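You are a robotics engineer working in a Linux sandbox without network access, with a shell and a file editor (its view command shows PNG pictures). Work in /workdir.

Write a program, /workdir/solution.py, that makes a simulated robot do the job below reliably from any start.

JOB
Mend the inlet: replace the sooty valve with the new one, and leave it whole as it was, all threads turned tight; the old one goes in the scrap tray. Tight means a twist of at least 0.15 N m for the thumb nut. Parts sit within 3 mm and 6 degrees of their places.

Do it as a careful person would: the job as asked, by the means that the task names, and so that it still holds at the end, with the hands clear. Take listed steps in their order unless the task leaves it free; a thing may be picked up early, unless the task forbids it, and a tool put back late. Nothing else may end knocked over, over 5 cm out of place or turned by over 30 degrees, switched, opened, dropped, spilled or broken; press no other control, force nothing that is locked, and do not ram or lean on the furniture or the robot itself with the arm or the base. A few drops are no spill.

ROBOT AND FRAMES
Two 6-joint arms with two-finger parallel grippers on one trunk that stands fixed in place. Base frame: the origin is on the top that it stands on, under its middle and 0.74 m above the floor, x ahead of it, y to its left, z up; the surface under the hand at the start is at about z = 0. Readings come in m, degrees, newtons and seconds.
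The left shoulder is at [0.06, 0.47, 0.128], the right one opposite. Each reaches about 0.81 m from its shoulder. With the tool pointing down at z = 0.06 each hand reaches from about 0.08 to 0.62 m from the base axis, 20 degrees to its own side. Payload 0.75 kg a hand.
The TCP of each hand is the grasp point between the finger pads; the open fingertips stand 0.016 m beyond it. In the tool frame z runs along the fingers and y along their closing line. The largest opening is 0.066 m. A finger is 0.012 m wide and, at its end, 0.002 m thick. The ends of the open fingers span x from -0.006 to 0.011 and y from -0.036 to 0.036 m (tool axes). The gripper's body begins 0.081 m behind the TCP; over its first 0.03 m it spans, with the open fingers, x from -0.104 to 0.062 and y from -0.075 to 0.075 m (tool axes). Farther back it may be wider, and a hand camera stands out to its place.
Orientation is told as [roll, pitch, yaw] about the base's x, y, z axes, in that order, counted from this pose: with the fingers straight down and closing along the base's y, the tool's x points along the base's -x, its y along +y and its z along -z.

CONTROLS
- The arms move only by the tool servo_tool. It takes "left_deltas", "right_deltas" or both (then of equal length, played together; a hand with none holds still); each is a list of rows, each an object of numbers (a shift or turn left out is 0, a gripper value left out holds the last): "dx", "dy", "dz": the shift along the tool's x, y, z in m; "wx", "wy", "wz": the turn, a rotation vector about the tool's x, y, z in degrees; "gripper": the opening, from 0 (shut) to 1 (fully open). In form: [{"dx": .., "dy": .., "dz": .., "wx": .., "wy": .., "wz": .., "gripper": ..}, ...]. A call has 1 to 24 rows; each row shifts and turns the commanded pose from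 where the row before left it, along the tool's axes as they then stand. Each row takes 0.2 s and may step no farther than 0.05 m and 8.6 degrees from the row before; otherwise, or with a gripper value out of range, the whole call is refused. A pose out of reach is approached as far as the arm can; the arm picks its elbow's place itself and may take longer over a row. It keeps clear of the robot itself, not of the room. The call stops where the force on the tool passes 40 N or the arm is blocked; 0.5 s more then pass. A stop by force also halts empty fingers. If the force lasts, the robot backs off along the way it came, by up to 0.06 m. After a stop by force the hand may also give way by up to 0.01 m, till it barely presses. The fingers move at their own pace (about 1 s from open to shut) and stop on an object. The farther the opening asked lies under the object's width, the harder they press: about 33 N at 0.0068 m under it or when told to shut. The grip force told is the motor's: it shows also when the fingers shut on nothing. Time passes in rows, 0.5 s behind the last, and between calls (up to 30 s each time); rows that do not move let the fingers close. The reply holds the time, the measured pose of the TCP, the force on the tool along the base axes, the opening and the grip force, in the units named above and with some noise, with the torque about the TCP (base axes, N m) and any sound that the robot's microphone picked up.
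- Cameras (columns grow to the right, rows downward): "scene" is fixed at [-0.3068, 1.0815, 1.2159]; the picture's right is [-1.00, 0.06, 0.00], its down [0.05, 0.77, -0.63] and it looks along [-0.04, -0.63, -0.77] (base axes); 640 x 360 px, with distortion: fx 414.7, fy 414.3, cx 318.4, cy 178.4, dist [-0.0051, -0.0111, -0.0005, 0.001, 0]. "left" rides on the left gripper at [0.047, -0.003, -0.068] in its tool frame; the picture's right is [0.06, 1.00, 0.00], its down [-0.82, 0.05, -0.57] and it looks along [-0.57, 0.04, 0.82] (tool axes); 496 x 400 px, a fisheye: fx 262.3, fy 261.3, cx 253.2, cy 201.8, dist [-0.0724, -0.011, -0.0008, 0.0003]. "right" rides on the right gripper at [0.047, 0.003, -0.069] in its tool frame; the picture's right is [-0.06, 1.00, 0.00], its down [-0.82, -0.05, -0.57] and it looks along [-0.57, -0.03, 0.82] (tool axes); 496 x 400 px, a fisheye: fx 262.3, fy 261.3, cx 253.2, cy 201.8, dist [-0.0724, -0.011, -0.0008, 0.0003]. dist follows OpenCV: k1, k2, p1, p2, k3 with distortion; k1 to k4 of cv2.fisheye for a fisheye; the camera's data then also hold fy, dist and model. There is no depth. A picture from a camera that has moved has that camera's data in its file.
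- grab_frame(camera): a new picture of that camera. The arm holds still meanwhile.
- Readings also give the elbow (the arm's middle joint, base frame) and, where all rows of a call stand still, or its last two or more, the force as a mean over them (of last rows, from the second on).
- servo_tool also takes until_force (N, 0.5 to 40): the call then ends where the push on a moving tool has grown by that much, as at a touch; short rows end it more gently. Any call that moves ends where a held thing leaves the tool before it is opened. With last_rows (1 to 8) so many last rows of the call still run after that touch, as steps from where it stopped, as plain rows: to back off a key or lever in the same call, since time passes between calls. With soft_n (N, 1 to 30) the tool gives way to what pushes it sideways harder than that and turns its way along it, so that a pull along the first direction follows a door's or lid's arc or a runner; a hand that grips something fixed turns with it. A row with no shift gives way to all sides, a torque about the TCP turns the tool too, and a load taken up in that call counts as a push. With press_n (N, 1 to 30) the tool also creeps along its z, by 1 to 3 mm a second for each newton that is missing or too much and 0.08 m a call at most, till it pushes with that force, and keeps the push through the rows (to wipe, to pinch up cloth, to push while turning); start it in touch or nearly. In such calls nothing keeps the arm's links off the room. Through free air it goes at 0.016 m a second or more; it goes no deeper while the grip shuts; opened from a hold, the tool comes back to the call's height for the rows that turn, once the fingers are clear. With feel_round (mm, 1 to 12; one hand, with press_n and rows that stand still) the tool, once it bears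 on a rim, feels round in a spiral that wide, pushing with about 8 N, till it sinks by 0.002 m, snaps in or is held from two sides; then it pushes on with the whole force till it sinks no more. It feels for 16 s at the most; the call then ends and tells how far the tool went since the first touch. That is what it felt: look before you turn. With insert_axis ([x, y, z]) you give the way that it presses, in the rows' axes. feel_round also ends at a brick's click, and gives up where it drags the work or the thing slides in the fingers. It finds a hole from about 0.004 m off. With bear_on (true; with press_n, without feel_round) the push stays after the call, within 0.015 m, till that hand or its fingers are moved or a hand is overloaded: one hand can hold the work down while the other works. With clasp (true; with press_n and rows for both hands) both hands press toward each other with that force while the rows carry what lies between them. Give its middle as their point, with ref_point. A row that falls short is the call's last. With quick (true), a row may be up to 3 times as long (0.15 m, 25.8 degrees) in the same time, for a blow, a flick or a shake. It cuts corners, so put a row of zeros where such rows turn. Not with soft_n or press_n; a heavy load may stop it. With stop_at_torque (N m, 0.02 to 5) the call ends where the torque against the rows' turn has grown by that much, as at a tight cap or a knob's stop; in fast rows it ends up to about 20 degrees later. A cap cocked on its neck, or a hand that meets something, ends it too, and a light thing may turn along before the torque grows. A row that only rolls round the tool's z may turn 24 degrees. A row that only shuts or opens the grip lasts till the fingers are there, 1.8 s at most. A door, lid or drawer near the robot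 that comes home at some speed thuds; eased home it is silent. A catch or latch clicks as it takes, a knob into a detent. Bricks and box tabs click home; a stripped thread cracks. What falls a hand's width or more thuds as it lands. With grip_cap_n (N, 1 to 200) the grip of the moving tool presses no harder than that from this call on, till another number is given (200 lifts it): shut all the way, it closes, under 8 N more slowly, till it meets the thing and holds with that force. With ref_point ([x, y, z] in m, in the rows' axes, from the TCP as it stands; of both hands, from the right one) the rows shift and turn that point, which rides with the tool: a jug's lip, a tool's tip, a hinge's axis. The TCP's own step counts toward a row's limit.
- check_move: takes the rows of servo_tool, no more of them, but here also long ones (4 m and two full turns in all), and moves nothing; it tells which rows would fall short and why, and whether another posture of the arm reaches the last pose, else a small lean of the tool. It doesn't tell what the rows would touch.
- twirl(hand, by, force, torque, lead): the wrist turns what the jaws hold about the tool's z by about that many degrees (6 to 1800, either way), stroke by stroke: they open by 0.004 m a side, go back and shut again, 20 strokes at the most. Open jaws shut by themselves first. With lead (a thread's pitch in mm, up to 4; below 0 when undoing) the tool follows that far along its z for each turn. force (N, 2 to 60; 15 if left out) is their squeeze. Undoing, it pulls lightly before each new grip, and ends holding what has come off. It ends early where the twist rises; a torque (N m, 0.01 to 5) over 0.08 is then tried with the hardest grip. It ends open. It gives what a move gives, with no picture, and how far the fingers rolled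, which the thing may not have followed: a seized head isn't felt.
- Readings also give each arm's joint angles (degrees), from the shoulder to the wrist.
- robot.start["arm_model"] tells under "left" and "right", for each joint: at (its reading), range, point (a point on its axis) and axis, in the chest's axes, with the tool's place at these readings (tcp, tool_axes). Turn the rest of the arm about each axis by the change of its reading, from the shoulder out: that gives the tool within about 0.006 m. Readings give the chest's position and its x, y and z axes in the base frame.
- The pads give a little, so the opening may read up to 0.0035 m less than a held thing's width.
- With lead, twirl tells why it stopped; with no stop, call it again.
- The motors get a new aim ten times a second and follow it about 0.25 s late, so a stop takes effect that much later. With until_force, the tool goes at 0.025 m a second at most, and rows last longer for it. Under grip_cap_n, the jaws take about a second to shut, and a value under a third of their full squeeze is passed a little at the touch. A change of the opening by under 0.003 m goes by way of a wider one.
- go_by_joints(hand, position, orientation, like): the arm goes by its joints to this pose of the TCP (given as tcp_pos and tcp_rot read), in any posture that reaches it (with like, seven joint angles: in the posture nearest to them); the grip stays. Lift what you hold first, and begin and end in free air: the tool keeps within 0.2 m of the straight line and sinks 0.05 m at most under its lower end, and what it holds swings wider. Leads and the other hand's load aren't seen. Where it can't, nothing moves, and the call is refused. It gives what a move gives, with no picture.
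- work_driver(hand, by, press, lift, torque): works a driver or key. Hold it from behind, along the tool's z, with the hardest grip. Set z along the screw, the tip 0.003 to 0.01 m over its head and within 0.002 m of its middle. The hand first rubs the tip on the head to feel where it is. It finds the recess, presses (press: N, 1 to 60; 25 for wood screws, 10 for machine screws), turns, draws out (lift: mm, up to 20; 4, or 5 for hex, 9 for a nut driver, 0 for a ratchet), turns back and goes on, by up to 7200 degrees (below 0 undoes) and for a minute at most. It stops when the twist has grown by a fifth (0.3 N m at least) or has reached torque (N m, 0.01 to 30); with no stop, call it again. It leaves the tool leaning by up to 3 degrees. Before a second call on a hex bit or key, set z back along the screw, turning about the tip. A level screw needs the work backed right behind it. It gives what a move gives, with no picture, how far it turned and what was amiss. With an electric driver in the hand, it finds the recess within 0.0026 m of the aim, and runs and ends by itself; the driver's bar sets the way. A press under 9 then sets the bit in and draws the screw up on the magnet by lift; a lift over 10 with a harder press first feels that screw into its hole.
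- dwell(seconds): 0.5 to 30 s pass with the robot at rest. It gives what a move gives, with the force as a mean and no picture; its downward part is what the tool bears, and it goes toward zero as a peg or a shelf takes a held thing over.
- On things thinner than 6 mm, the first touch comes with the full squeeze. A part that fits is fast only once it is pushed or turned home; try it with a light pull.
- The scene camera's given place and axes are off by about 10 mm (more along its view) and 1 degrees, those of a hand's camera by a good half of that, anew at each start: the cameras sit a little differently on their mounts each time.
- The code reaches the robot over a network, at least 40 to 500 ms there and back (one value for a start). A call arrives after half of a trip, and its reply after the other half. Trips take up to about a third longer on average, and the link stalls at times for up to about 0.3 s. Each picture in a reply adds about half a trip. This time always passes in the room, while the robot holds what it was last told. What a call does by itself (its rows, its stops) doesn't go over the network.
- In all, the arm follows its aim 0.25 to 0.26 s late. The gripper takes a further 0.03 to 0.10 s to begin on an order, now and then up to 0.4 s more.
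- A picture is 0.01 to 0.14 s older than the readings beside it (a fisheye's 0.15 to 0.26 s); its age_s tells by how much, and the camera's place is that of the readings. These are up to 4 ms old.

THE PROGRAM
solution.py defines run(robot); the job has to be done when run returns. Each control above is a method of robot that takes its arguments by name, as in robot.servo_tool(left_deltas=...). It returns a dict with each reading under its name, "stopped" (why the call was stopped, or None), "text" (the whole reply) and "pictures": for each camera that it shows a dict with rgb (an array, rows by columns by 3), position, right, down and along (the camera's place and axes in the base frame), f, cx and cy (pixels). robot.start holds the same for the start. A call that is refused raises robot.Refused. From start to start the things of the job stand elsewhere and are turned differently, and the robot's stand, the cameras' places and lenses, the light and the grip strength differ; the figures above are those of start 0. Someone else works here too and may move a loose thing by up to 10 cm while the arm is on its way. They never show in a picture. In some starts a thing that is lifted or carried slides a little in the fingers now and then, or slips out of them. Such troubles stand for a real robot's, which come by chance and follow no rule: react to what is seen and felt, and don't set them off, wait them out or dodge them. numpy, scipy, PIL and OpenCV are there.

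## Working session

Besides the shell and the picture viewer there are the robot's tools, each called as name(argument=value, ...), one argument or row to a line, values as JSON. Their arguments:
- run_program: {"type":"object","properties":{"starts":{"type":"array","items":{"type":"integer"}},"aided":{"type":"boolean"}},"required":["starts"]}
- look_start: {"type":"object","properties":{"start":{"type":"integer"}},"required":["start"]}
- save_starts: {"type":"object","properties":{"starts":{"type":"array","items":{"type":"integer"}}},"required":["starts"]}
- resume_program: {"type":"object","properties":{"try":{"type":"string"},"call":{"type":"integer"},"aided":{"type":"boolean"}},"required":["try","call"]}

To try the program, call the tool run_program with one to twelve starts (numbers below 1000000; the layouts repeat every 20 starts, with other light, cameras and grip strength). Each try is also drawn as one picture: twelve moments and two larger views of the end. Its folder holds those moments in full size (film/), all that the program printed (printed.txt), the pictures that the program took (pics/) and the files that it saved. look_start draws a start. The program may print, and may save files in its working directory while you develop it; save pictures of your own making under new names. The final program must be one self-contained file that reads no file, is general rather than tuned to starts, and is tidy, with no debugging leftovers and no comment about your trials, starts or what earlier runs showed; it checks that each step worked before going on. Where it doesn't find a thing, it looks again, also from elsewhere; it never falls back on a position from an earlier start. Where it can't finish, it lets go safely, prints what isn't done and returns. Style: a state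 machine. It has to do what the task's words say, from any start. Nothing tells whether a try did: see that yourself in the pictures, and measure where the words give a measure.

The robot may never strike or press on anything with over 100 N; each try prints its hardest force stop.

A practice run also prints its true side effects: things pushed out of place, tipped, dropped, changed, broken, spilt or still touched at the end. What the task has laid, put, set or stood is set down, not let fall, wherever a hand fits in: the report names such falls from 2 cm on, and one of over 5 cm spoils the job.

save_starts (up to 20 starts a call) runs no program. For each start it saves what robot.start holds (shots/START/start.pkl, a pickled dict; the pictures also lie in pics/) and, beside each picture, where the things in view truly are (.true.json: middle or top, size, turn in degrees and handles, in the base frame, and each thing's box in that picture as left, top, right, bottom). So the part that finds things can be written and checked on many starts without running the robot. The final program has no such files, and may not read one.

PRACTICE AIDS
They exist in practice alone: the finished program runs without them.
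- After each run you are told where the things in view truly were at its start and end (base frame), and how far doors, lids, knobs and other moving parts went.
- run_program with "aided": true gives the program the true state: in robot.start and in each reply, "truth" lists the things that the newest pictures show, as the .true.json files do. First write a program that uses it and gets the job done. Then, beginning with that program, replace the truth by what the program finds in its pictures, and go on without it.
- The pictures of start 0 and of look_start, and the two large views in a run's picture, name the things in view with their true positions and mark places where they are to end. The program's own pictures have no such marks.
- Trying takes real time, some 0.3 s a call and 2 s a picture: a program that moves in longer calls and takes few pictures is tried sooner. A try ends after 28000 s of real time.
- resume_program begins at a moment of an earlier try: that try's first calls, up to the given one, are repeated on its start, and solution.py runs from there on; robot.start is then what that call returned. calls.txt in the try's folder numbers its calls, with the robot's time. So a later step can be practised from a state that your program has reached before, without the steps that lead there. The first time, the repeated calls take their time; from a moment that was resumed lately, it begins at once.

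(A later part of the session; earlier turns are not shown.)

```bash
cd /workdir && ls && wc -l src/*.py && cat build.py
```

```text
build.py
dev
pics
runs
shots
solution.py
src
start0
tmp
  115 src/10_geometry.py
  117 src/20_shapes.py
  186 src/30_parts.py
  203 src/40_vision.py
   43 src/45_search.py
  283 src/50_arm.py
  297 src/60_bench.py
  161 src/65_plans.py
  202 src/70_hands.py
  119 src/75_nuts.py
  206 src/80_job.py
 1932 total
"""python3 build.py [--final] [dev files...] [--state pkl]  -> solution.py"""
import sys,glob,base64,zlib
args=sys.argv[1:]
final='--final' in args
state=None
if '--state' in args:
    i=args.index('--state'); state=args[i+1]; del args[i:i+2]
files=sorted(glob.glob('/workdir/src/*.py'))
if not final: files+=['/workdir/dev/hooks.py']+args
txt='\n\n'.join(open(f).read().rstrip('\n')+'\n' for f in files)
if state: txt+='\nSTATE=%r\n'%base64.b64encode(zlib.compress(open(state,'rb').read())).decode()
compile(txt,'solution.py','exec')
open('/workdir/solution.py','w').write(txt)
print(len(txt.splitlines()),'lines')
```

```bash
cd /workdir && cat src/10_geometry.py src/20_shapes.py src/30_parts.py
```

```text
import itertools
from collections import Counter

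import cv2
import numpy as np
from scipy.linalg import block_diag
from scipy.spatial import ConvexHull
from scipy.spatial.transform import Rotation

X, Y, Z = np.eye(3)
DOWN = np.diag([-1.0, 1.0, -1.0])


# ------------------------------------------------------------------ rigid motions

def pose(R=np.eye(3), p=(0, 0, 0)):
    T = np.eye(4)
    T[:3, :3], T[:3, 3] = R, p
    return T


def shift(*p):
    return pose(p=np.ravel(p))


def turn(axis, degrees):
    return pose(cv2.Rodrigues(np.radians(degrees) * np.asarray(axis))[0])


def inverse(T):
    return pose(T[:3, :3].T, -T[:3, :3].T @ T[:3, 3])


def apply(T, points):
    return np.asarray(points) @ T[:3, :3].T + T[:3, 3]


def unit(v):
    return v / (np.linalg.norm(v, axis=-1, keepdims=True) + 1e-12)


def rotvec(R):
    return Rotation.from_matrix(R).as_rotvec()


def nudge(x):
    """The pose that six numbers (shift, rotation vector) stand for."""
    return pose(cv2.Rodrigues(x[3:])[0], x[:3])


def six(T):
    return np.r_[T[:3, 3], rotvec(T[:3, :3])]


def gap(A, B):
    """Shift and rotation vector that lead from B to A, along the outer axes."""
    return np.r_[A[:3, 3] - B[:3, 3], rotvec(A[:3, :3] @ B[:3, :3].T)]


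def moved(T, x):
    return pose(cv2.Rodrigues(x[3:])[0] @ T[:3, :3], T[:3, 3] + x[:3])


def distance(A, B):
    """Metres and degrees between two poses."""
    x = gap(A, B)
    return np.linalg.norm(x[:3]), np.degrees(np.linalg.norm(x[3:]))


def angle(a, b):
    return np.degrees(np.arccos(np.clip(unit(a) @ unit(b), -1, 1)))


def aligning(a, b):
    """The least rotation that lays direction a along b."""
    axis = np.cross(a, b)
    return turn(unit(axis if np.linalg.norm(axis) > 1e-6 else np.cross(a, (0.6, 0.8, 0.1))), angle(a, b))


def adjoint(T):
    """Carries six numbers given in the frame T into the frame that T is given in."""
    A = np.zeros((6, 6))
    A[:3, :3] = A[3:, 3:] = T[:3, :3]
    A[:3, 3:] = np.cross(T[:3, 3], T[:3, :3].T).T
    return A


def spread(metres, degrees):
    """A covariance of a pose from standard deviations."""
    return np.diag(np.r_[np.ones(3) * metres, np.radians(np.ones(3) * degrees)] ** 2)


def around(point, covariance):
    """A covariance of a pose that is meant about a point of the model."""
    A = adjoint(shift(point))
    return A @ covariance @ A.T


def raised(T, height):
    return shift(0, 0, height) @ T


def downward(p, yaw=0.0):
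    """A tool pose at p with the fingers straight down."""
    return shift(p) @ turn(Z, yaw) @ pose(DOWN)


def between(A, B, step, degrees):
    """Poses on the straight way from A to B, without A."""
    metres, turned = distance(A, B)
    n = max(1, int(np.ceil(max(metres / step, turned / degrees))))
    x = gap(B, A)
    return [moved(A, x * i / n) for i in range(1, n + 1)]


# ------------------------------------------------------------------ shapes

class Lump:
    """A convex piece of one colour; a piece without colour only hides and blocks."""

    def __init__(self, corners, colour=None):
        corners = np.asarray(corners, float)
        hull = ConvexHull(corners)
        self.corners, self.colour = corners[hull.vertices], colour
        self.planes = np.unique(hull.equations.round(6), axis=0)
        self.middle = self.corners.mean(0)
        self.radius = np.linalg.norm(self.corners - self.middle, axis=1).max()

    def outline(self, eye, step):
        """Points of the silhouette seen from eye, with tangents and outward normals."""
        look = unit(self.middle - eye)
        a = unit(np.cross(look, np.eye(3)[np.argmin(abs(look))]))
        rays = self.corners - eye
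        flat = rays @ np.c_[a, np.cross(look, a)] / np.maximum(rays @ look, 1e-3)[:, None]
        ring = cv2.convexHull((flat * 1000).astype(np.float32), returnPoints=False).ravel()
        loop = self.corners[np.r_[ring, ring[0]]]
        run = np.r_[0, np.cumsum(np.linalg.norm(np.diff(flat[np.r_[ring, ring[0]]], axis=0), axis=1))]
        at = np.arange(step / 2, run[-1], step)
        k = np.searchsorted(run, at) - 1
        side = loop[k + 1] - loop[k]
        points = loop[k] + side * ((at - run[k]) / (run[k + 1] - run[k]))[:, None]
        out = unit(np.cross(side, points - eye))
        return points, unit(side), out * np.sign(((points - self.middle) * out).sum(1))[:, None]

    def hides(self, eye, points, margin):
        """Which points lie behind this piece, grown by margin."""
        rays = points - eye
        room = margin - self.planes[:, 3] - self.planes[:, :3] @ eye
        rate = rays @ self.planes[:, :3].T
        with np.errstate(divide="ignore", invalid="ignore"):
            at = room / rate
        enter = np.where(rate < 0, at, 0).max(1)
        leave = np.where(rate >= 0, at, 1e9).min(1)
        return (enter < leave) & (enter < 1 - 2.5 * max(margin, 0.0003) / np.linalg.norm(rays, axis=1))

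    def clearance(self, points):
        return (points @ self.planes[:, :3].T + self.planes[:, 3]).max(1)


class Mark:
    """A closed line on a face that looks up, with the colours inside and outside it."""

    def __init__(self, corners, z, inside, outside):
        self.loop = np.c_[np.vstack([corners, corners[:1]]), np.full(len(corners) + 1, z)]
        self.run = np.r_[0, np.cumsum(np.linalg.norm(np.diff(self.loop, axis=0), axis=1))]
        self.size, self.inside, self.outside = np.ptp(corners, axis=0).min(), inside, outside

    def outline(self, eye, step):
        """Points of the line with tangents and outward normals; none if it looks too thin from eye."""
        far, facing = np.linalg.norm(eye - self.loop[0]), unit(eye - self.loop[0])[2]
        at = np.arange(step * far / 3, self.run[-1] if facing > max(0.3, 0.022 * far / self.size) else 0, 0.75 * step * far)
        k = np.searchsorted(self.run, at) - 1
        tangents = unit(self.loop[k + 1] - self.loop[k])
        return self.loop[k] + tangents * (at - self.run[k])[:, None], tangents, np.cross(tangents, Z)


class Shape:
    def __init__(self, lumps, marks=()):
        self.lumps, self.marks = list(lumps), list(marks)
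        self.corners = np.vstack([lump.corners for lump in self.lumps])

    def hides(self, eye, points, margin):
        return np.any([lump.hides(eye, points, margin) for lump in self.lumps], axis=0)

    def clearance(self, points, far=0.05):
        """The least distance of the points from the shape, or far if it is more."""
        least = far
        for lump in self.lumps:
            near = points[((points - lump.middle) ** 2).sum(1) < (lump.radius + far) ** 2]
            if len(near):
                least = min(least, lump.clearance(near).min())
        return least

    def skin(self, step):
        """Points spread over the surface."""
        points = []
        for lump in self.lumps:
            for a, b, c in lump.corners[ConvexHull(lump.corners).simplices]:
                n = int(np.ceil(max(np.linalg.norm([b - a, c - a, c - b], axis=1)) / step))
                points += [a + (b - a) * i / n + (c - a) * j / n for i in range(n + 1) for j in range(n + 1 - i)]
        points = np.array(points)
        return points[np.unique(np.round(points / step), axis=0, return_index=True)[1]]

    def edges(self, eye, step):
        """The lines that eye can see: points, tangents, outward normals, colour inside, colour outside."""
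        lines = [(*lump.outline(eye, step), lump.colour, None, lump) for lump in self.lumps if lump.colour]
        lines += [(*mark.outline(eye, step), mark.inside, mark.outside, None) for mark in self.marks]
        for points, tangents, out, inside, outside, own in lines:
            seen = ~self.hides(eye, points, -0.0002)
            for lump in self.lumps:
                if own and lump is not own and lump.colour == inside:
                    seen &= ~lump.hides(eye, eye + 3 * (points + 0.0008 * out - eye), 0)
            yield points[seen], tangents[seen], out[seen], inside, outside


def ring(r, x=0.0, y=0.0, n=24):
    a = np.arange(n) * 2 * np.pi / n
    return np.c_[x + r * np.cos(a), y + r * np.sin(a)]


def rounded(hx, hy, r):
    a = np.linspace(0, np.pi / 2, 7)
    return np.vstack([np.c_[sx * (hx - r) + r * np.cos(a + k * np.pi / 2), sy * (hy - r) + r * np.sin(a + k * np.pi / 2)]
                      for k, (sx, sy) in enumerate([(1, 1), (-1, 1), (-1, -1), (1, -1)])])


def prism(outline, low, high, colour=None, at=np.eye(4)):
    return Lump(apply(at, [(x, y, z) for z in (low, high) for x, y in outline]), colour)


def block(xs, ys, zs, colour=None):
    return Lump(list(itertools.product(xs, ys, zs)), colour)
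# ------------------------------------------------------------------ the parts
# The bench frame has its origin on the table under the housing as it first stands, y along the studs
# and x against the red arrow. A part's frame has its origin in the face that it is seated on.

STUD_Y = 0.038
BOARD, PLATE, TRAY = (0.12, 0.26), (0.062, 0.07), (0.055, 0.075)
BOARD_TOP, PLATE_TOP, PORT_TOP, STUD_TOP, TRAY_FLOOR = 0.012, 0.0225, 0.104, 0.127, 0.004
VALVE_THICK, MANIFOLD_THICK = 0.007, 0.006
FLANGE = rounded(0.023, 0.050, 0.014)
NUT_HEIGHT, NUT_HEAD, THREAD = 0.036, 0.012, 0.0065
PIPE_HEIGHT, PIPE_RADIUS, PIPE_BEND = 0.024, 0.013, 0.018
ALONG_Y, ALONG_X = turn(X, -90), turn(Y, 90)

HOUSING = Shape(
    [prism(rounded(*PLATE, 0.002), BOARD_TOP + 0.002, PLATE_TOP, "blue"),
     prism(rounded(0.019, 0.048, 0.012), 0.05, PORT_TOP),
     block((-0.024, 0.024), (-0.03, 0.03), (PLATE_TOP, 0.05)),
     prism(ring(0.031, n=12), -0.042, 0.042, at=shift(0, 0, 0.053) @ ALONG_Y),
     prism(ring(0.008, n=8), -0.07, 0.07, at=shift(0, 0, 0.053) @ ALONG_Y)]
    + [prism(ring(0.003, 0, y, 8), PORT_TOP, STUD_TOP) for y in (-STUD_Y, STUD_Y)],
    [Mark(np.array([(-0.060, 0), (-0.042, -0.016), (-0.042, 0.016)]), PLATE_TOP, "red", "blue")])


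def stud_holes(z, colour):
    return [Mark(ring(0.0035, 0, y), z, None, colour) for y in (-STUD_Y, STUD_Y)]


def valve_shape(colour, marks=()):
    cage = [(s * w, y, z) for s in (-1, 1) for y in (-0.016, 0.016) for w, z in ((0.013, 0), (0.002, -0.026))]
    return Shape([prism(FLANGE, 0, VALVE_THICK, colour), Lump(cage)], marks)


def tray_shape():
    rim = rounded(*TRAY, 0.008)
    walls = [rim[side * rim[:, k] > TRAY[k] - 0.0035] for k in (0, 1) for side in (-1, 1)]
    return Shape([prism(rim, 0, TRAY_FLOOR, "yellow")] + [prism(wall, 0, 0.03, "yellow") for wall in walls])


NEW_VALVE = valve_shape("red", [Mark(rounded(0.0106, 0.0136, 0.002), VALVE_THICK, None, "red"), *stud_holes(VALVE_THICK, "red")])
SOOTY_VALVE, SCRAP_TRAY = valve_shape("soot"), tray_shape()
MANIFOLD = Shape(
    [prism(FLANGE, 0, MANIFOLD_THICK, "grey"),
     Lump(np.vstack([apply(shift(-PIPE_BEND, 0, MANIFOLD_THICK) @ turn(Y, -a), np.c_[ring(PIPE_RADIUS, PIPE_BEND, n=20), np.zeros(20)])
                     for a in range(0, 91, 15)]), "grey"),
     prism(ring(PIPE_RADIUS), -0.030, -PIPE_BEND, "grey", shift(0, 0, PIPE_HEIGHT) @ ALONG_X),
     prism(ring(0.0145), -0.052, -0.030, "dark", shift(0, 0, PIPE_HEIGHT) @ ALONG_X)],
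    stud_holes(MANIFOLD_THICK, "grey"))
NUT = Shape([prism(ring(0.0108), NUT_HEIGHT - NUT_HEAD, NUT_HEIGHT, "brass"),
             prism(ring(0.006), 0, NUT_HEIGHT - NUT_HEAD, "brass")],
            [Mark(ring(0.0032), NUT_HEIGHT, None, "brass")])

VALVE_SEAT = shift(0, 0, PORT_TOP)
MANIFOLD_SEAT = raised(VALVE_SEAT, VALVE_THICK)
NUT_SEATS = [shift(0, y, MANIFOLD_THICK) @ MANIFOLD_SEAT for y in (STUD_Y, -STUD_Y)]

TABLE_EDGE, WALL = -0.43, -0.645
GROUND = Shape([block((-0.6, 0.6), (-0.8, 0.8), (-0.1, 0)), prism(rounded(*BOARD, 0.002), 0, BOARD_TOP)])
POSTS = Shape([block((x - 0.015, x + 0.015), (y - 0.004, y + 0.004), (0, 0.042)) for x in (-0.055, 0.055) for y in (0.149, 0.201)])
# The hands keep out of the places of the leaflet, the manual, the mug and the wall.
SURROUNDINGS = Shape([Lump([(x, y, z) for y in (-0.32, 0.32) for x, z in ((0.146, 0), (0.275, 0.27), (0.4, 0.27), (0.4, 0))]),
                      block((0.13, 0.4), (-0.49, -0.31), (0, 0.02)), block((0.22, 0.4), (WALL, -0.49), (0, 0.11)),
                      block((-0.8, 0.8), (-0.8, WALL), (0, 0.8))])
# In the base frame: the mast and the feet of the arms.
STAND = Shape([prism(ring(0.048, n=10), 0, 0.08), prism(ring(0.035, n=10), 0, 0.8)]
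              + [lump for y in (-0.47, 0.47) for lump in (prism(ring(0.112, 0.06, y, 10), 0, 0.03), prism(ring(0.08, 0.06, y, 10), 0, 0.17),
                                                         block((-0.15, 0.06), (y - 0.06, y + 0.06), (0, 0.08)))])

# The finger on the tool's +y side, with y counted from half the opening.
FINGER_LINES = [((0.00905, -0.00063, 0.01425), (0.0007, -0.00075, 0.01399), (0, -1, 1), 6),
                ((-0.0011, -0.00049, 0.01297), (-0.02366, 0.00581, -0.04888), (-1, -1, 0), 20),
                ((0.00936, 0.00164, 0.01302), (0.0183, 0.02157, -0.03223), (1, 1, 0.5), 20)]
FINGER = Shape([Lump([(x, y, 0.015) for x in (0.0003, 0.0092) for y in (-0.0006, 0.0012)]
                     + [(x, y, -0.05) for x in (-0.0245, 0.022) for y in (0.006, 0.029)]),
                prism(ring(0.014, n=10), 0.007, 0.03, at=shift(0.017, 0, -0.053) @ ALONG_Y),
                block((-0.03, 0.022), (0.007, 0.035), (-0.081, -0.05))])
FINGER_TIP = np.array([0.0048, 0, 0.015])
# Hand and wrist behind the fingers, with a margin.
HAND = Shape([block((-0.109, 0.067), (-0.08, 0.08), (-0.14, -0.076)),
              block((0.025, 0.07), (-0.025, 0.025), (-0.08, -0.058)),
              prism(ring(0.06, n=8), -0.25, -0.14)])
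HAND_SKIN, FINGER_SKIN = HAND.skin(0.014), np.vstack([FINGER.skin(0.006), FINGER.lumps[0].corners])


def finger_poses(width):
    return [pose(np.diag([1.0, side, 1.0]), (0, side * width / 2, 0)) for side in (1, -1)]


def hand_shapes(tool, width):
    return [(HAND, tool)] + [(FINGER, tool @ F) for F in finger_poses(width)]


LIFTING, FITTING, UNDOING = range(3)


class Grasp:
    """A way to hold a part: the point of the pads given by pad lies on contact.

    Its use tells whether it only lifts the part, can also put it on its seat, or can take it off there too.
    The hand may come at the part askew by one of the angles in skews, since the closing fingers square it.
    """

    def __init__(self, contact, approach, closing, pad, width, opening, cost, use=LIFTING, skews=(0,)):
        R = np.array([np.cross(closing, approach), closing, approach]).T
        self.contact, self.T = np.asarray(contact), pose(R, np.asarray(contact) - R @ pad)
        self.width, self.opening, self.cost, self.use = width, opening, cost, use
        self.skews = [(abs(skew) / 25, shift(contact) @ turn(Y, skew) @ shift(-self.contact)) for skew in skews]


def turned(direction, axis, degrees):
    return turn(axis, degrees)[:3, :3] @ direction


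def flange_grasps(thick, leans):
    """Grasps across the width of a flange near its ends, and pinches of its corners."""
    grasps = []
    for end, side in itertools.product((1, -1), repeat=2):
        grasps += [Grasp((0, 0.028 * end, thick / 2), turned(-Z, X, -lean * end), side * X, (0.004, 0, 0.008), 0.046, 0.06, 1.5)
                   for lean in leans]
        grasps += [Grasp((0.014 * edge, 0.031 * end, thick / 2), turned(-edge * X, Z, lean * end * edge), side * Z,
                         (0.004, 0, 0.008), thick, 0.034, 1.0 + abs(lean - 20) / 50, skews=(0, -20, 20, -38, 38))
                   for edge in (1, -1) for lean in (-20, 0, 20, 40, 60)]
    return grasps


VALVE_GRASPS = flange_grasps(VALVE_THICK, (45, 90, 135, 160)) + [
    Grasp((0, y, VALVE_THICK / 2), turned(-Z, X, lean), side * X, (0.004, 0, 0.008), 0.046, 0.06, abs(lean) / 20 + abs(y) * 60, UNDOING)
    for y in (0, -0.012, 0.012) for lean in (0, -12, 12, -22, 22, -32, 32) for side in (1, -1)] + [
    Grasp((0, 0, -0.011), turned(Z, Y, lean), side * Y, (0.004, 0, 0.009), 0.032, 0.046, 2.5)
    for lean in (0, -30, 30, -55, 55) for side in (1, -1)]
MANIFOLD_GRASPS = flange_grasps(MANIFOLD_THICK, (45, 90, 135, 180)) + [
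    Grasp((-0.012, 0, PIPE_HEIGHT - 0.002), turned(-Z, Y, lean), side * Y, (0.003, 0, 0.004), 0.026, 0.042, abs(lean) / 10, use)
    for leans, use in [((0, -15, 15), UNDOING), ((-30, 30), FITTING)] for lean in leans for side in (1, -1)] + [
    Grasp((-0.041, 0, PIPE_HEIGHT), turned(turned(X, Y, lean), X, roll), turned(side * Y, X, roll), (0.004, 0, 0.007), 0.029, 0.043, 2.5)
    for lean in (0, 35, 70) for roll in range(0, 360, 45) for side in (1, -1)]
NUT_GRASPS = [
    Grasp((0, 0, z), turned(turned(-Z, Y, lean), Z, yaw), turned(side * Y, Z, yaw), pad, width, width + 0.011, cost, use)
    for z, pad, width, leans, cost, use in [(0.03, (0, 0, 0.001), 0.022, [0], 0, UNDOING),
                                            (0.03, (0.004, 0, 0.008), 0.022, [38, 50], 1.5, FITTING),
                                            (0.03, (0.004, 0, 0.008), 0.022, [78, 105], 1.0, LIFTING),
                                            (0.008, (0.004, 0, 0.012), 0.012, [78, 105, 130, 170], 1.5, LIFTING)]
    for lean in leans for yaw in range(0, 360, 30) for side in ((1, -1) if lean else (1,))] + [
    Grasp((0, 0, NUT_HEIGHT / 2), turned(X, Z, yaw), side * Z, (0.004, 0, 0.0135), NUT_HEIGHT, 0.046, 3)
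    for yaw in range(0, 360, 15) for side in (1, -1)]


class Table:
    pose = np.eye(4)


class Part:
    """A loose part, carried by the table, the housing or an arm.

    lying lists the directions of the part that may point down when it lies about.
    """

    def __init__(self, name, shape, colour, grasps, symmetry, lying, doubt=spread(0.004, 5)):
        self.name, self.shape, self.colour, self.grasps = name, shape, colour, grasps
        self.lying = [aligning(np.asarray(down, float), -Z) for down in lying]
        self.twins = [turn(Z, 360 * k / symmetry) for k in range(symmetry)]
        self.skin = shape.skin(0.006)
        self.doubt = around(self.skin.mean(0), doubt)
        self.carrier, self.offset, self.grasp, self.lost, self.leads = Table, np.eye(4), None, True, None

    @property
    def place(self):
        return self.carrier.pose @ self.offset

    @property
    def middle(self):
        return apply(self.place, self.skin.mean(0))

    def put(self, carrier, place):
        self.carrier, self.offset, self.lost, self.leads = carrier, inverse(carrier.pose) @ place, False, None

    def lose(self):
        self.put(Table, self.place)
        self.lost = True

    def nearest_twin(self, place, like):
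        return min((place @ twin for twin in self.twins), key=lambda T: distance(T, like)[1])

    def resting(self, R, p, height):
        """The pose turned by R in which the part rests at p on ground of that height."""
        corners = apply(R, self.shape.corners)
        middle = (corners.min(0) + corners.max(0)) / 2
        return shift(*(np.asarray(p)[:2] - middle[:2]), height - corners[:, 2].min()) @ R
```

```bash
cd /workdir && cat src/40_vision.py src/45_search.py
```

```text
# ------------------------------------------------------------------ pictures

def shows(colour, rgb, slack=0.0):
    """Where the white-balanced pixels have the named colour; slack from 0 to 1 admits paler ones."""
    total = rgb.sum(-1)
    r, g, b = np.moveaxis(rgb, -1, 0) / (total + 15)
    if colour == "blue":
        return (b - r > 0.09 - 0.04 * slack) & (b - g > 0.035 - 0.02 * slack)
    if colour == "wood":
        return (r - b > 0.07) & (r - b < 0.24) & (r - g < 0.11) & (total > 90)
    if colour == "red":
        return r - g > 0.19 - 0.05 * slack
    if colour == "yellow":
        return (r - b > 0.24 - 0.04 * slack) & (r - g < 0.16) & (g - b > 0.165 - 0.03 * slack)
    if colour == "brass":
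        return (r - b > 0.185 - 0.035 * slack) & (r - g < 0.18) & (g - b > 0.11 - 0.03 * slack)
    if colour == "grey":
        return (abs(r - b + 0.01) < 0.05 + 0.015 * slack) & (g - r < 0.028 + 0.008 * slack) & (total > 115 - 25 * slack)
    if colour == "soot":
        return (abs(r - b - 0.02) < 0.045 + 0.025 * slack) & (g - r < 0.012 + 0.012 * slack) & (total < 330 + 40 * slack)
    return (total < 190 + 40 * slack) & (abs(r - b - 0.02) < 0.08) & (g - r < 0.03 + 0.01 * slack)


class View:
    """One picture with its lens."""

    def __init__(self, picture, gains=1.0):
        self.rgb = (picture["rgb"] * gains).astype(np.float32)
        self.focus = np.array([picture["f"], picture["fy"]])
        self.centre = np.array([picture["cx"], picture["cy"]])
        self.dist, self.fisheye = np.asarray(picture["dist"]), picture["model"] == "fisheye"
        axes = np.array([picture["right"], picture["down"], picture["along"]]).T
        self.given = pose(Rotation.from_matrix(axes).as_matrix(), picture["position"])

    def pixels(self, points):
        """Where points, given in the camera's frame, appear."""
        r = np.hypot(points[..., 0], points[..., 1]) + 1e-12
        t = np.minimum(np.arctan2(r, points[..., 2]), 1.5 if self.fisheye else 1.0)
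        if self.fisheye:
            bent = t * np.polyval(np.r_[self.dist[::-1], 1], t * t)
        else:
            bent = np.tan(t) * np.polyval([self.dist[1], self.dist[0], 1], np.tan(t) ** 2)
        return points[..., :2] * (bent / r)[..., None] * self.focus + self.centre

    def ray(self, pixel):
        """The direction, in the camera's frame, in which a pixel looks."""
        t = np.linspace(0, 1.2 if self.fisheye else 0.95, 300)
        radii = (self.pixels(np.c_[np.sin(t), 0 * t, np.cos(t)])[:, 0] - self.centre[0]) / self.focus[0]
        flat = (np.asarray(pixel) - self.centre) / self.focus
        t = np.interp(np.linalg.norm(flat), radii, t)
        return np.r_[unit(flat) * np.sin(t), np.cos(t)]

    def covers(self, pixels, border=4):
        rows, columns = self.rgb.shape[:2]
        inside = (pixels > border).all(-1) & (pixels < (columns - 1 - border, rows - 1 - border)).all(-1)
        return inside & (np.linalg.norm(pixels - self.centre, axis=-1) < 246 - border) if self.fisheye else inside

    def covered(self):
        rows, columns = self.rgb.shape[:2]
        return self.covers(np.stack(np.meshgrid(np.arange(columns), np.arange(rows)), -1))

    def colours(self, pixels):
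        pixels = np.asarray(pixels, np.float32)
        return cv2.remap(self.rgb, pixels[..., 0], pixels[..., 1], cv2.INTER_LINEAR)

    def find_edges(self, T, points, tangents, out, inside, outside, reach):
        """Seeks each point of a line across it; gives the points found, their pixels and the normals there."""
        seen = apply(T, points)
        start = self.pixels(seen)
        along = unit(self.pixels(seen + 1e-4 * tangents @ T[:3, :3].T) - start)
        across = np.c_[along[:, 1], -along[:, 0]]
        across *= np.sign(((self.pixels(seen + 1e-4 * out @ T[:3, :3].T) - start) * across).sum(1))[:, None]
        half, side = int(2 * reach), 6
        steps = np.arange(-half - side, half + side + 1) / 2
        line = start[:, None] + steps[None, :, None] * across[:, None]
        profile = sum(self.colours(line + k * along[:, None]) for k in (-1, 0, 1)) / 3
        i = np.arange(side, len(steps) - side)
        within, beyond = profile[:, i - side], profile[:, i + side]
        change = (profile[:, i + 1] + profile[:, i + 2] - profile[:, i - 1] - profile[:, i - 2]) / 2
        own, other = (within, beyond) if inside else (beyond, within)
        colour = inside or outside
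        shade = (change * unit(own)).sum(-1)
        strength = np.sqrt(np.maximum((change ** 2).sum(-1) - 0.9 * shade ** 2 * (colour not in ("dark", "soot")), 0))
        fits = shows(colour, own, 1)
        if inside and outside:
            fits &= shows(outside, other, 1)
        elif colour == "dark":
            fits &= (shade > 0) & (other.sum(-1) > 1.25 * own.sum(-1))
        elif colour == "soot":
            fits &= ~shows(colour, other) | (other.sum(-1) > 1.25 * own.sum(-1))
        elif inside == "brass":
            fits = fits & ~shows(colour, other) | shows(colour, own, 2) & ~shows(colour, other, 3.5)
        elif inside:
            fits &= shows("wood", other) if colour == "blue" else ~shows(colour, other)
        else:
            fits &= ~shows(colour, other) | (other.sum(-1) < 0.6 * own.sum(-1))
        fits[:, 1:-1] &= (strength[:, 1:-1] >= strength[:, :-2]) & (strength[:, 1:-1] >= strength[:, 2:])
        fits[:, [0, -1]] = False
        score = np.where(fits & (strength > 4), strength * np.exp(-0.5 * (steps[i] / reach) ** 2), 0)
        found = np.flatnonzero(score.max(1) > 0)
        best = score[found].argmax(1)
        before, peak, after = (strength[found, best + k] for k in (-1, 0, 1))
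        offset = steps[i][best] + 0.25 * (before - after) / np.minimum(before - 2 * peak + after, -1e-6)
        return points[found], start[found] + offset[:, None] * across[found], across[found]


class Fit:
    """The pose T of a model in a camera's frame, fitted to the edges in a picture.

    lines(eye) gives the model's visible lines. prior and covariance tell where the model is expected.
    info and pull are the picture's own evidence, as normal equations about T.
    """

    def __init__(self, view, lines, prior, covariance, reach, start=None):
        self.T = prior if start is None else start
        stiffness = np.linalg.inv(covariance)
        reaches = [reach * 0.6 ** k for k in range(8) if reach * 0.6 ** k > 3.5] + [3.5, 2.5]
        for reach in reaches:
            self.match(view, lines(inverse(self.T)[:3, 3]), reach)
            for _ in range(3):
                self.weigh(view, max(0.7, reach / 2.5 - 0.3))
                self.T = self.T @ nudge(np.linalg.solve(
                    self.info + stiffness, self.pull - stiffness @ six(inverse(prior) @ self.T)))
        self.weigh(view, 0.7)
        self.good = int((abs(self.misses) < 1.0).sum())
        self.share = self.good / max(self.sought, 1)
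        away = six(inverse(prior) @ self.T)
        self.surprise = away @ stiffness @ away
        self.score = (1 / (1 + (self.misses / 0.7) ** 2)).sum() - self.surprise / 2

    def match(self, view, lines, reach):
        found = [(np.zeros((0, 3)), np.zeros((0, 2)), np.zeros((0, 2)))]
        self.sought = 0
        for points, tangents, out, inside, outside in lines:
            keep = view.covers(view.pixels(apply(self.T, points)))
            self.sought += keep.sum()
            if keep.any():
                found.append(view.find_edges(self.T, points[keep], tangents[keep], out[keep], inside, outside, reach))
        self.points, self.targets, self.normals = (np.vstack(x) for x in zip(*found))

    def weigh(self, view, scale):
        seen = apply(self.T, self.points)
        pixels = view.pixels(seen)
        slope = np.stack([((view.pixels(seen + 1e-5 * axis) - pixels) * self.normals).sum(1) / 1e-5
                          for axis in self.T[:3, :3].T], 1)
        rows = np.c_[slope, np.cross(self.points, slope)]
        self.misses = ((self.targets - pixels) * self.normals).sum(1)
        weights = 1 / (scale * (1 + (self.misses / scale) ** 2)) ** 2
        self.info = rows.T @ (weights[:, None] * rows)
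        self.pull = rows.T @ (weights * self.misses)

    def evidence(self, about, floor):
        """Information and pull about another pose, blunted by the covariance floor."""
        blunt = np.linalg.inv(np.eye(6) + self.info @ floor)
        info = blunt @ self.info
        return info, info @ six(inverse(about) @ self.T) + blunt @ self.pull


def visible(things, blockers=(), step=0.02):
    """A function that gives the lines of things (shape, pose) that the others and the blockers leave in sight."""
    def lines(eye):
        for k, (shape, T) in enumerate(things):
            for points, tangents, out, inside, outside in shape.edges(apply(inverse(T), eye), step):
                points, seen = apply(T, points), np.ones(len(points), bool)
                for other, place in [*things[:k], *things[k + 1:], *blockers]:
                    back = inverse(place)
                    seen &= ~other.hides(apply(back, eye), apply(back, points), 0.001)
                yield points[seen], tangents[seen] @ T[:3, :3].T, out[seen] @ T[:3, :3].T, inside, outside
    return lines


def finger_lines(width):
    lines = []
    for T, (a, b, out, n) in itertools.product(finger_poses(width), FINGER_LINES):
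        side = T[:3, :3] @ np.subtract(b, a)
        lines.append((apply(T, np.linspace(a, b, n + 2)[1:-1]), np.tile(unit(side), (n, 1)),
                      np.tile(T[:3, :3] @ out, (n, 1)), "dark", None))
    return lambda eye: lines


def find_plate(view, camera, xs, ys, yaws):
    """The pose on the table at which a picture best shows a blue plate on wood, and how well."""
    cell, pad = 0.004, 0.1
    x, y = np.arange(xs[0] - pad, xs[1] + pad, cell), np.arange(ys[0] - pad, ys[1] + pad, cell)
    grid = np.stack(np.meshgrid(x, y, [PLATE_TOP], indexing="ij"), -1)[:, :, 0]
    pixels = view.pixels(apply(inverse(camera), grid))
    rgb, seen = view.colours(pixels), view.covers(pixels)
    blue, wood = ((shows(c, rgb) & seen).astype(np.float32) for c in ("blue", "wood"))
    span = np.arange(-pad, pad + cell / 2, cell)
    best = (0.0, None)
    for yaw in yaws:
        local = abs(np.stack(np.meshgrid(span, span, indexing="ij"), -1) @ turn(Z, yaw)[:2, :2])
        plate = (local < PLATE).all(-1).astype(np.float32)
        rim = (local < (0.08, 0.088)).all(-1).astype(np.float32) - plate
        plate, rim = plate / plate.sum(), rim / rim.sum()
        score = np.minimum(cv2.filter2D(blue, -1, plate - rim), 0.6) + 0.5 * cv2.filter2D(wood, -1, rim - plate)
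        score *= (cv2.filter2D(blue, -1, plate) > 0.1) & (cv2.filter2D(wood, -1, rim) > 0.2)
        i, j = np.unravel_index(score.argmax(), score.shape)
        if score[i, j] - 0.001 * abs(yaw) > best[0]:
            best = (score[i, j] - 0.001 * abs(yaw), shift(x[i], y[j], 0) @ turn(Z, yaw))
    return best


def blobs(view, colour, hidden):
    """Filled outlines of the patches of a colour, the largest first."""
    mask = (shows(colour, cv2.GaussianBlur(view.rgb, (0, 0), 0.8)) & ~hidden).astype(np.uint8)
    mask = cv2.morphologyEx(cv2.morphologyEx(mask, cv2.MORPH_CLOSE, np.ones((3, 3))), cv2.MORPH_OPEN, np.ones((3, 3)))
    outlines = sorted(cv2.findContours(mask, cv2.RETR_EXTERNAL, cv2.CHAIN_APPROX_SIMPLE)[0], key=cv2.contourArea)
    return [cv2.drawContours(np.zeros_like(mask), [c], 0, 1, -1) for c in outlines[:-9:-1] if cv2.contourArea(c) > 60]


def silhouette(view, lumps, T):
    """The pixels that lumps at the pose T in the camera's frame cover."""
    mask = np.zeros(view.rgb.shape[:2], np.uint8)
    for lump in lumps:
        points = apply(T, lump.corners)
        if points[:, 2].min() > 0.005:
            cv2.fillConvexPoly(mask, cv2.convexHull(np.round(view.pixels(points) * 8).astype(np.int32)), 1, shift=3)
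    return mask


def centroid(mask):
    m = cv2.moments(mask, True)
    return np.array([m["m10"], m["m01"]]) / max(m["m00"], 1)


def guesses(view, camera, part, blob, seen, ground):
    """Poses of a part at rest on ground(point), with how well each would explain a blob, the best first."""
    def beneath(pixel, z):
        ray = camera[:3, :3] @ view.ray(pixel)
        return camera[:3, 3] + ray * (z - camera[2, 3]) / min(ray[2], -0.05)

    lumps, back, middle = [lump for lump in part.shape.lumps if lump.colour == part.colour], inverse(camera), centroid(blob)
    height, found = ground(beneath(middle, 0.03)), []
    spot = beneath(middle, height + 0.018)
    for R, yaw in itertools.product(part.lying, range(0, 360, 15)):
        if yaw * len(part.twins) >= 360 and abs(R[2, 2]) > 0.999:
            continue
        T = part.resting(turn(Z, yaw) @ R, spot, height)
        z = apply(T, lumps[0].middle)[2]
        mask = silhouette(view, lumps, back @ T) & seen
        if 0.3 < mask.sum() / blob.sum() < 3:
            T = shift(beneath(middle, z) - beneath(centroid(mask), z)) @ T
            mask = silhouette(view, lumps, back @ T) & seen
            found.append(((mask & blob).sum() / (mask | blob).sum(), T))
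    return sorted(found, key=lambda guess: -guess[0])
```

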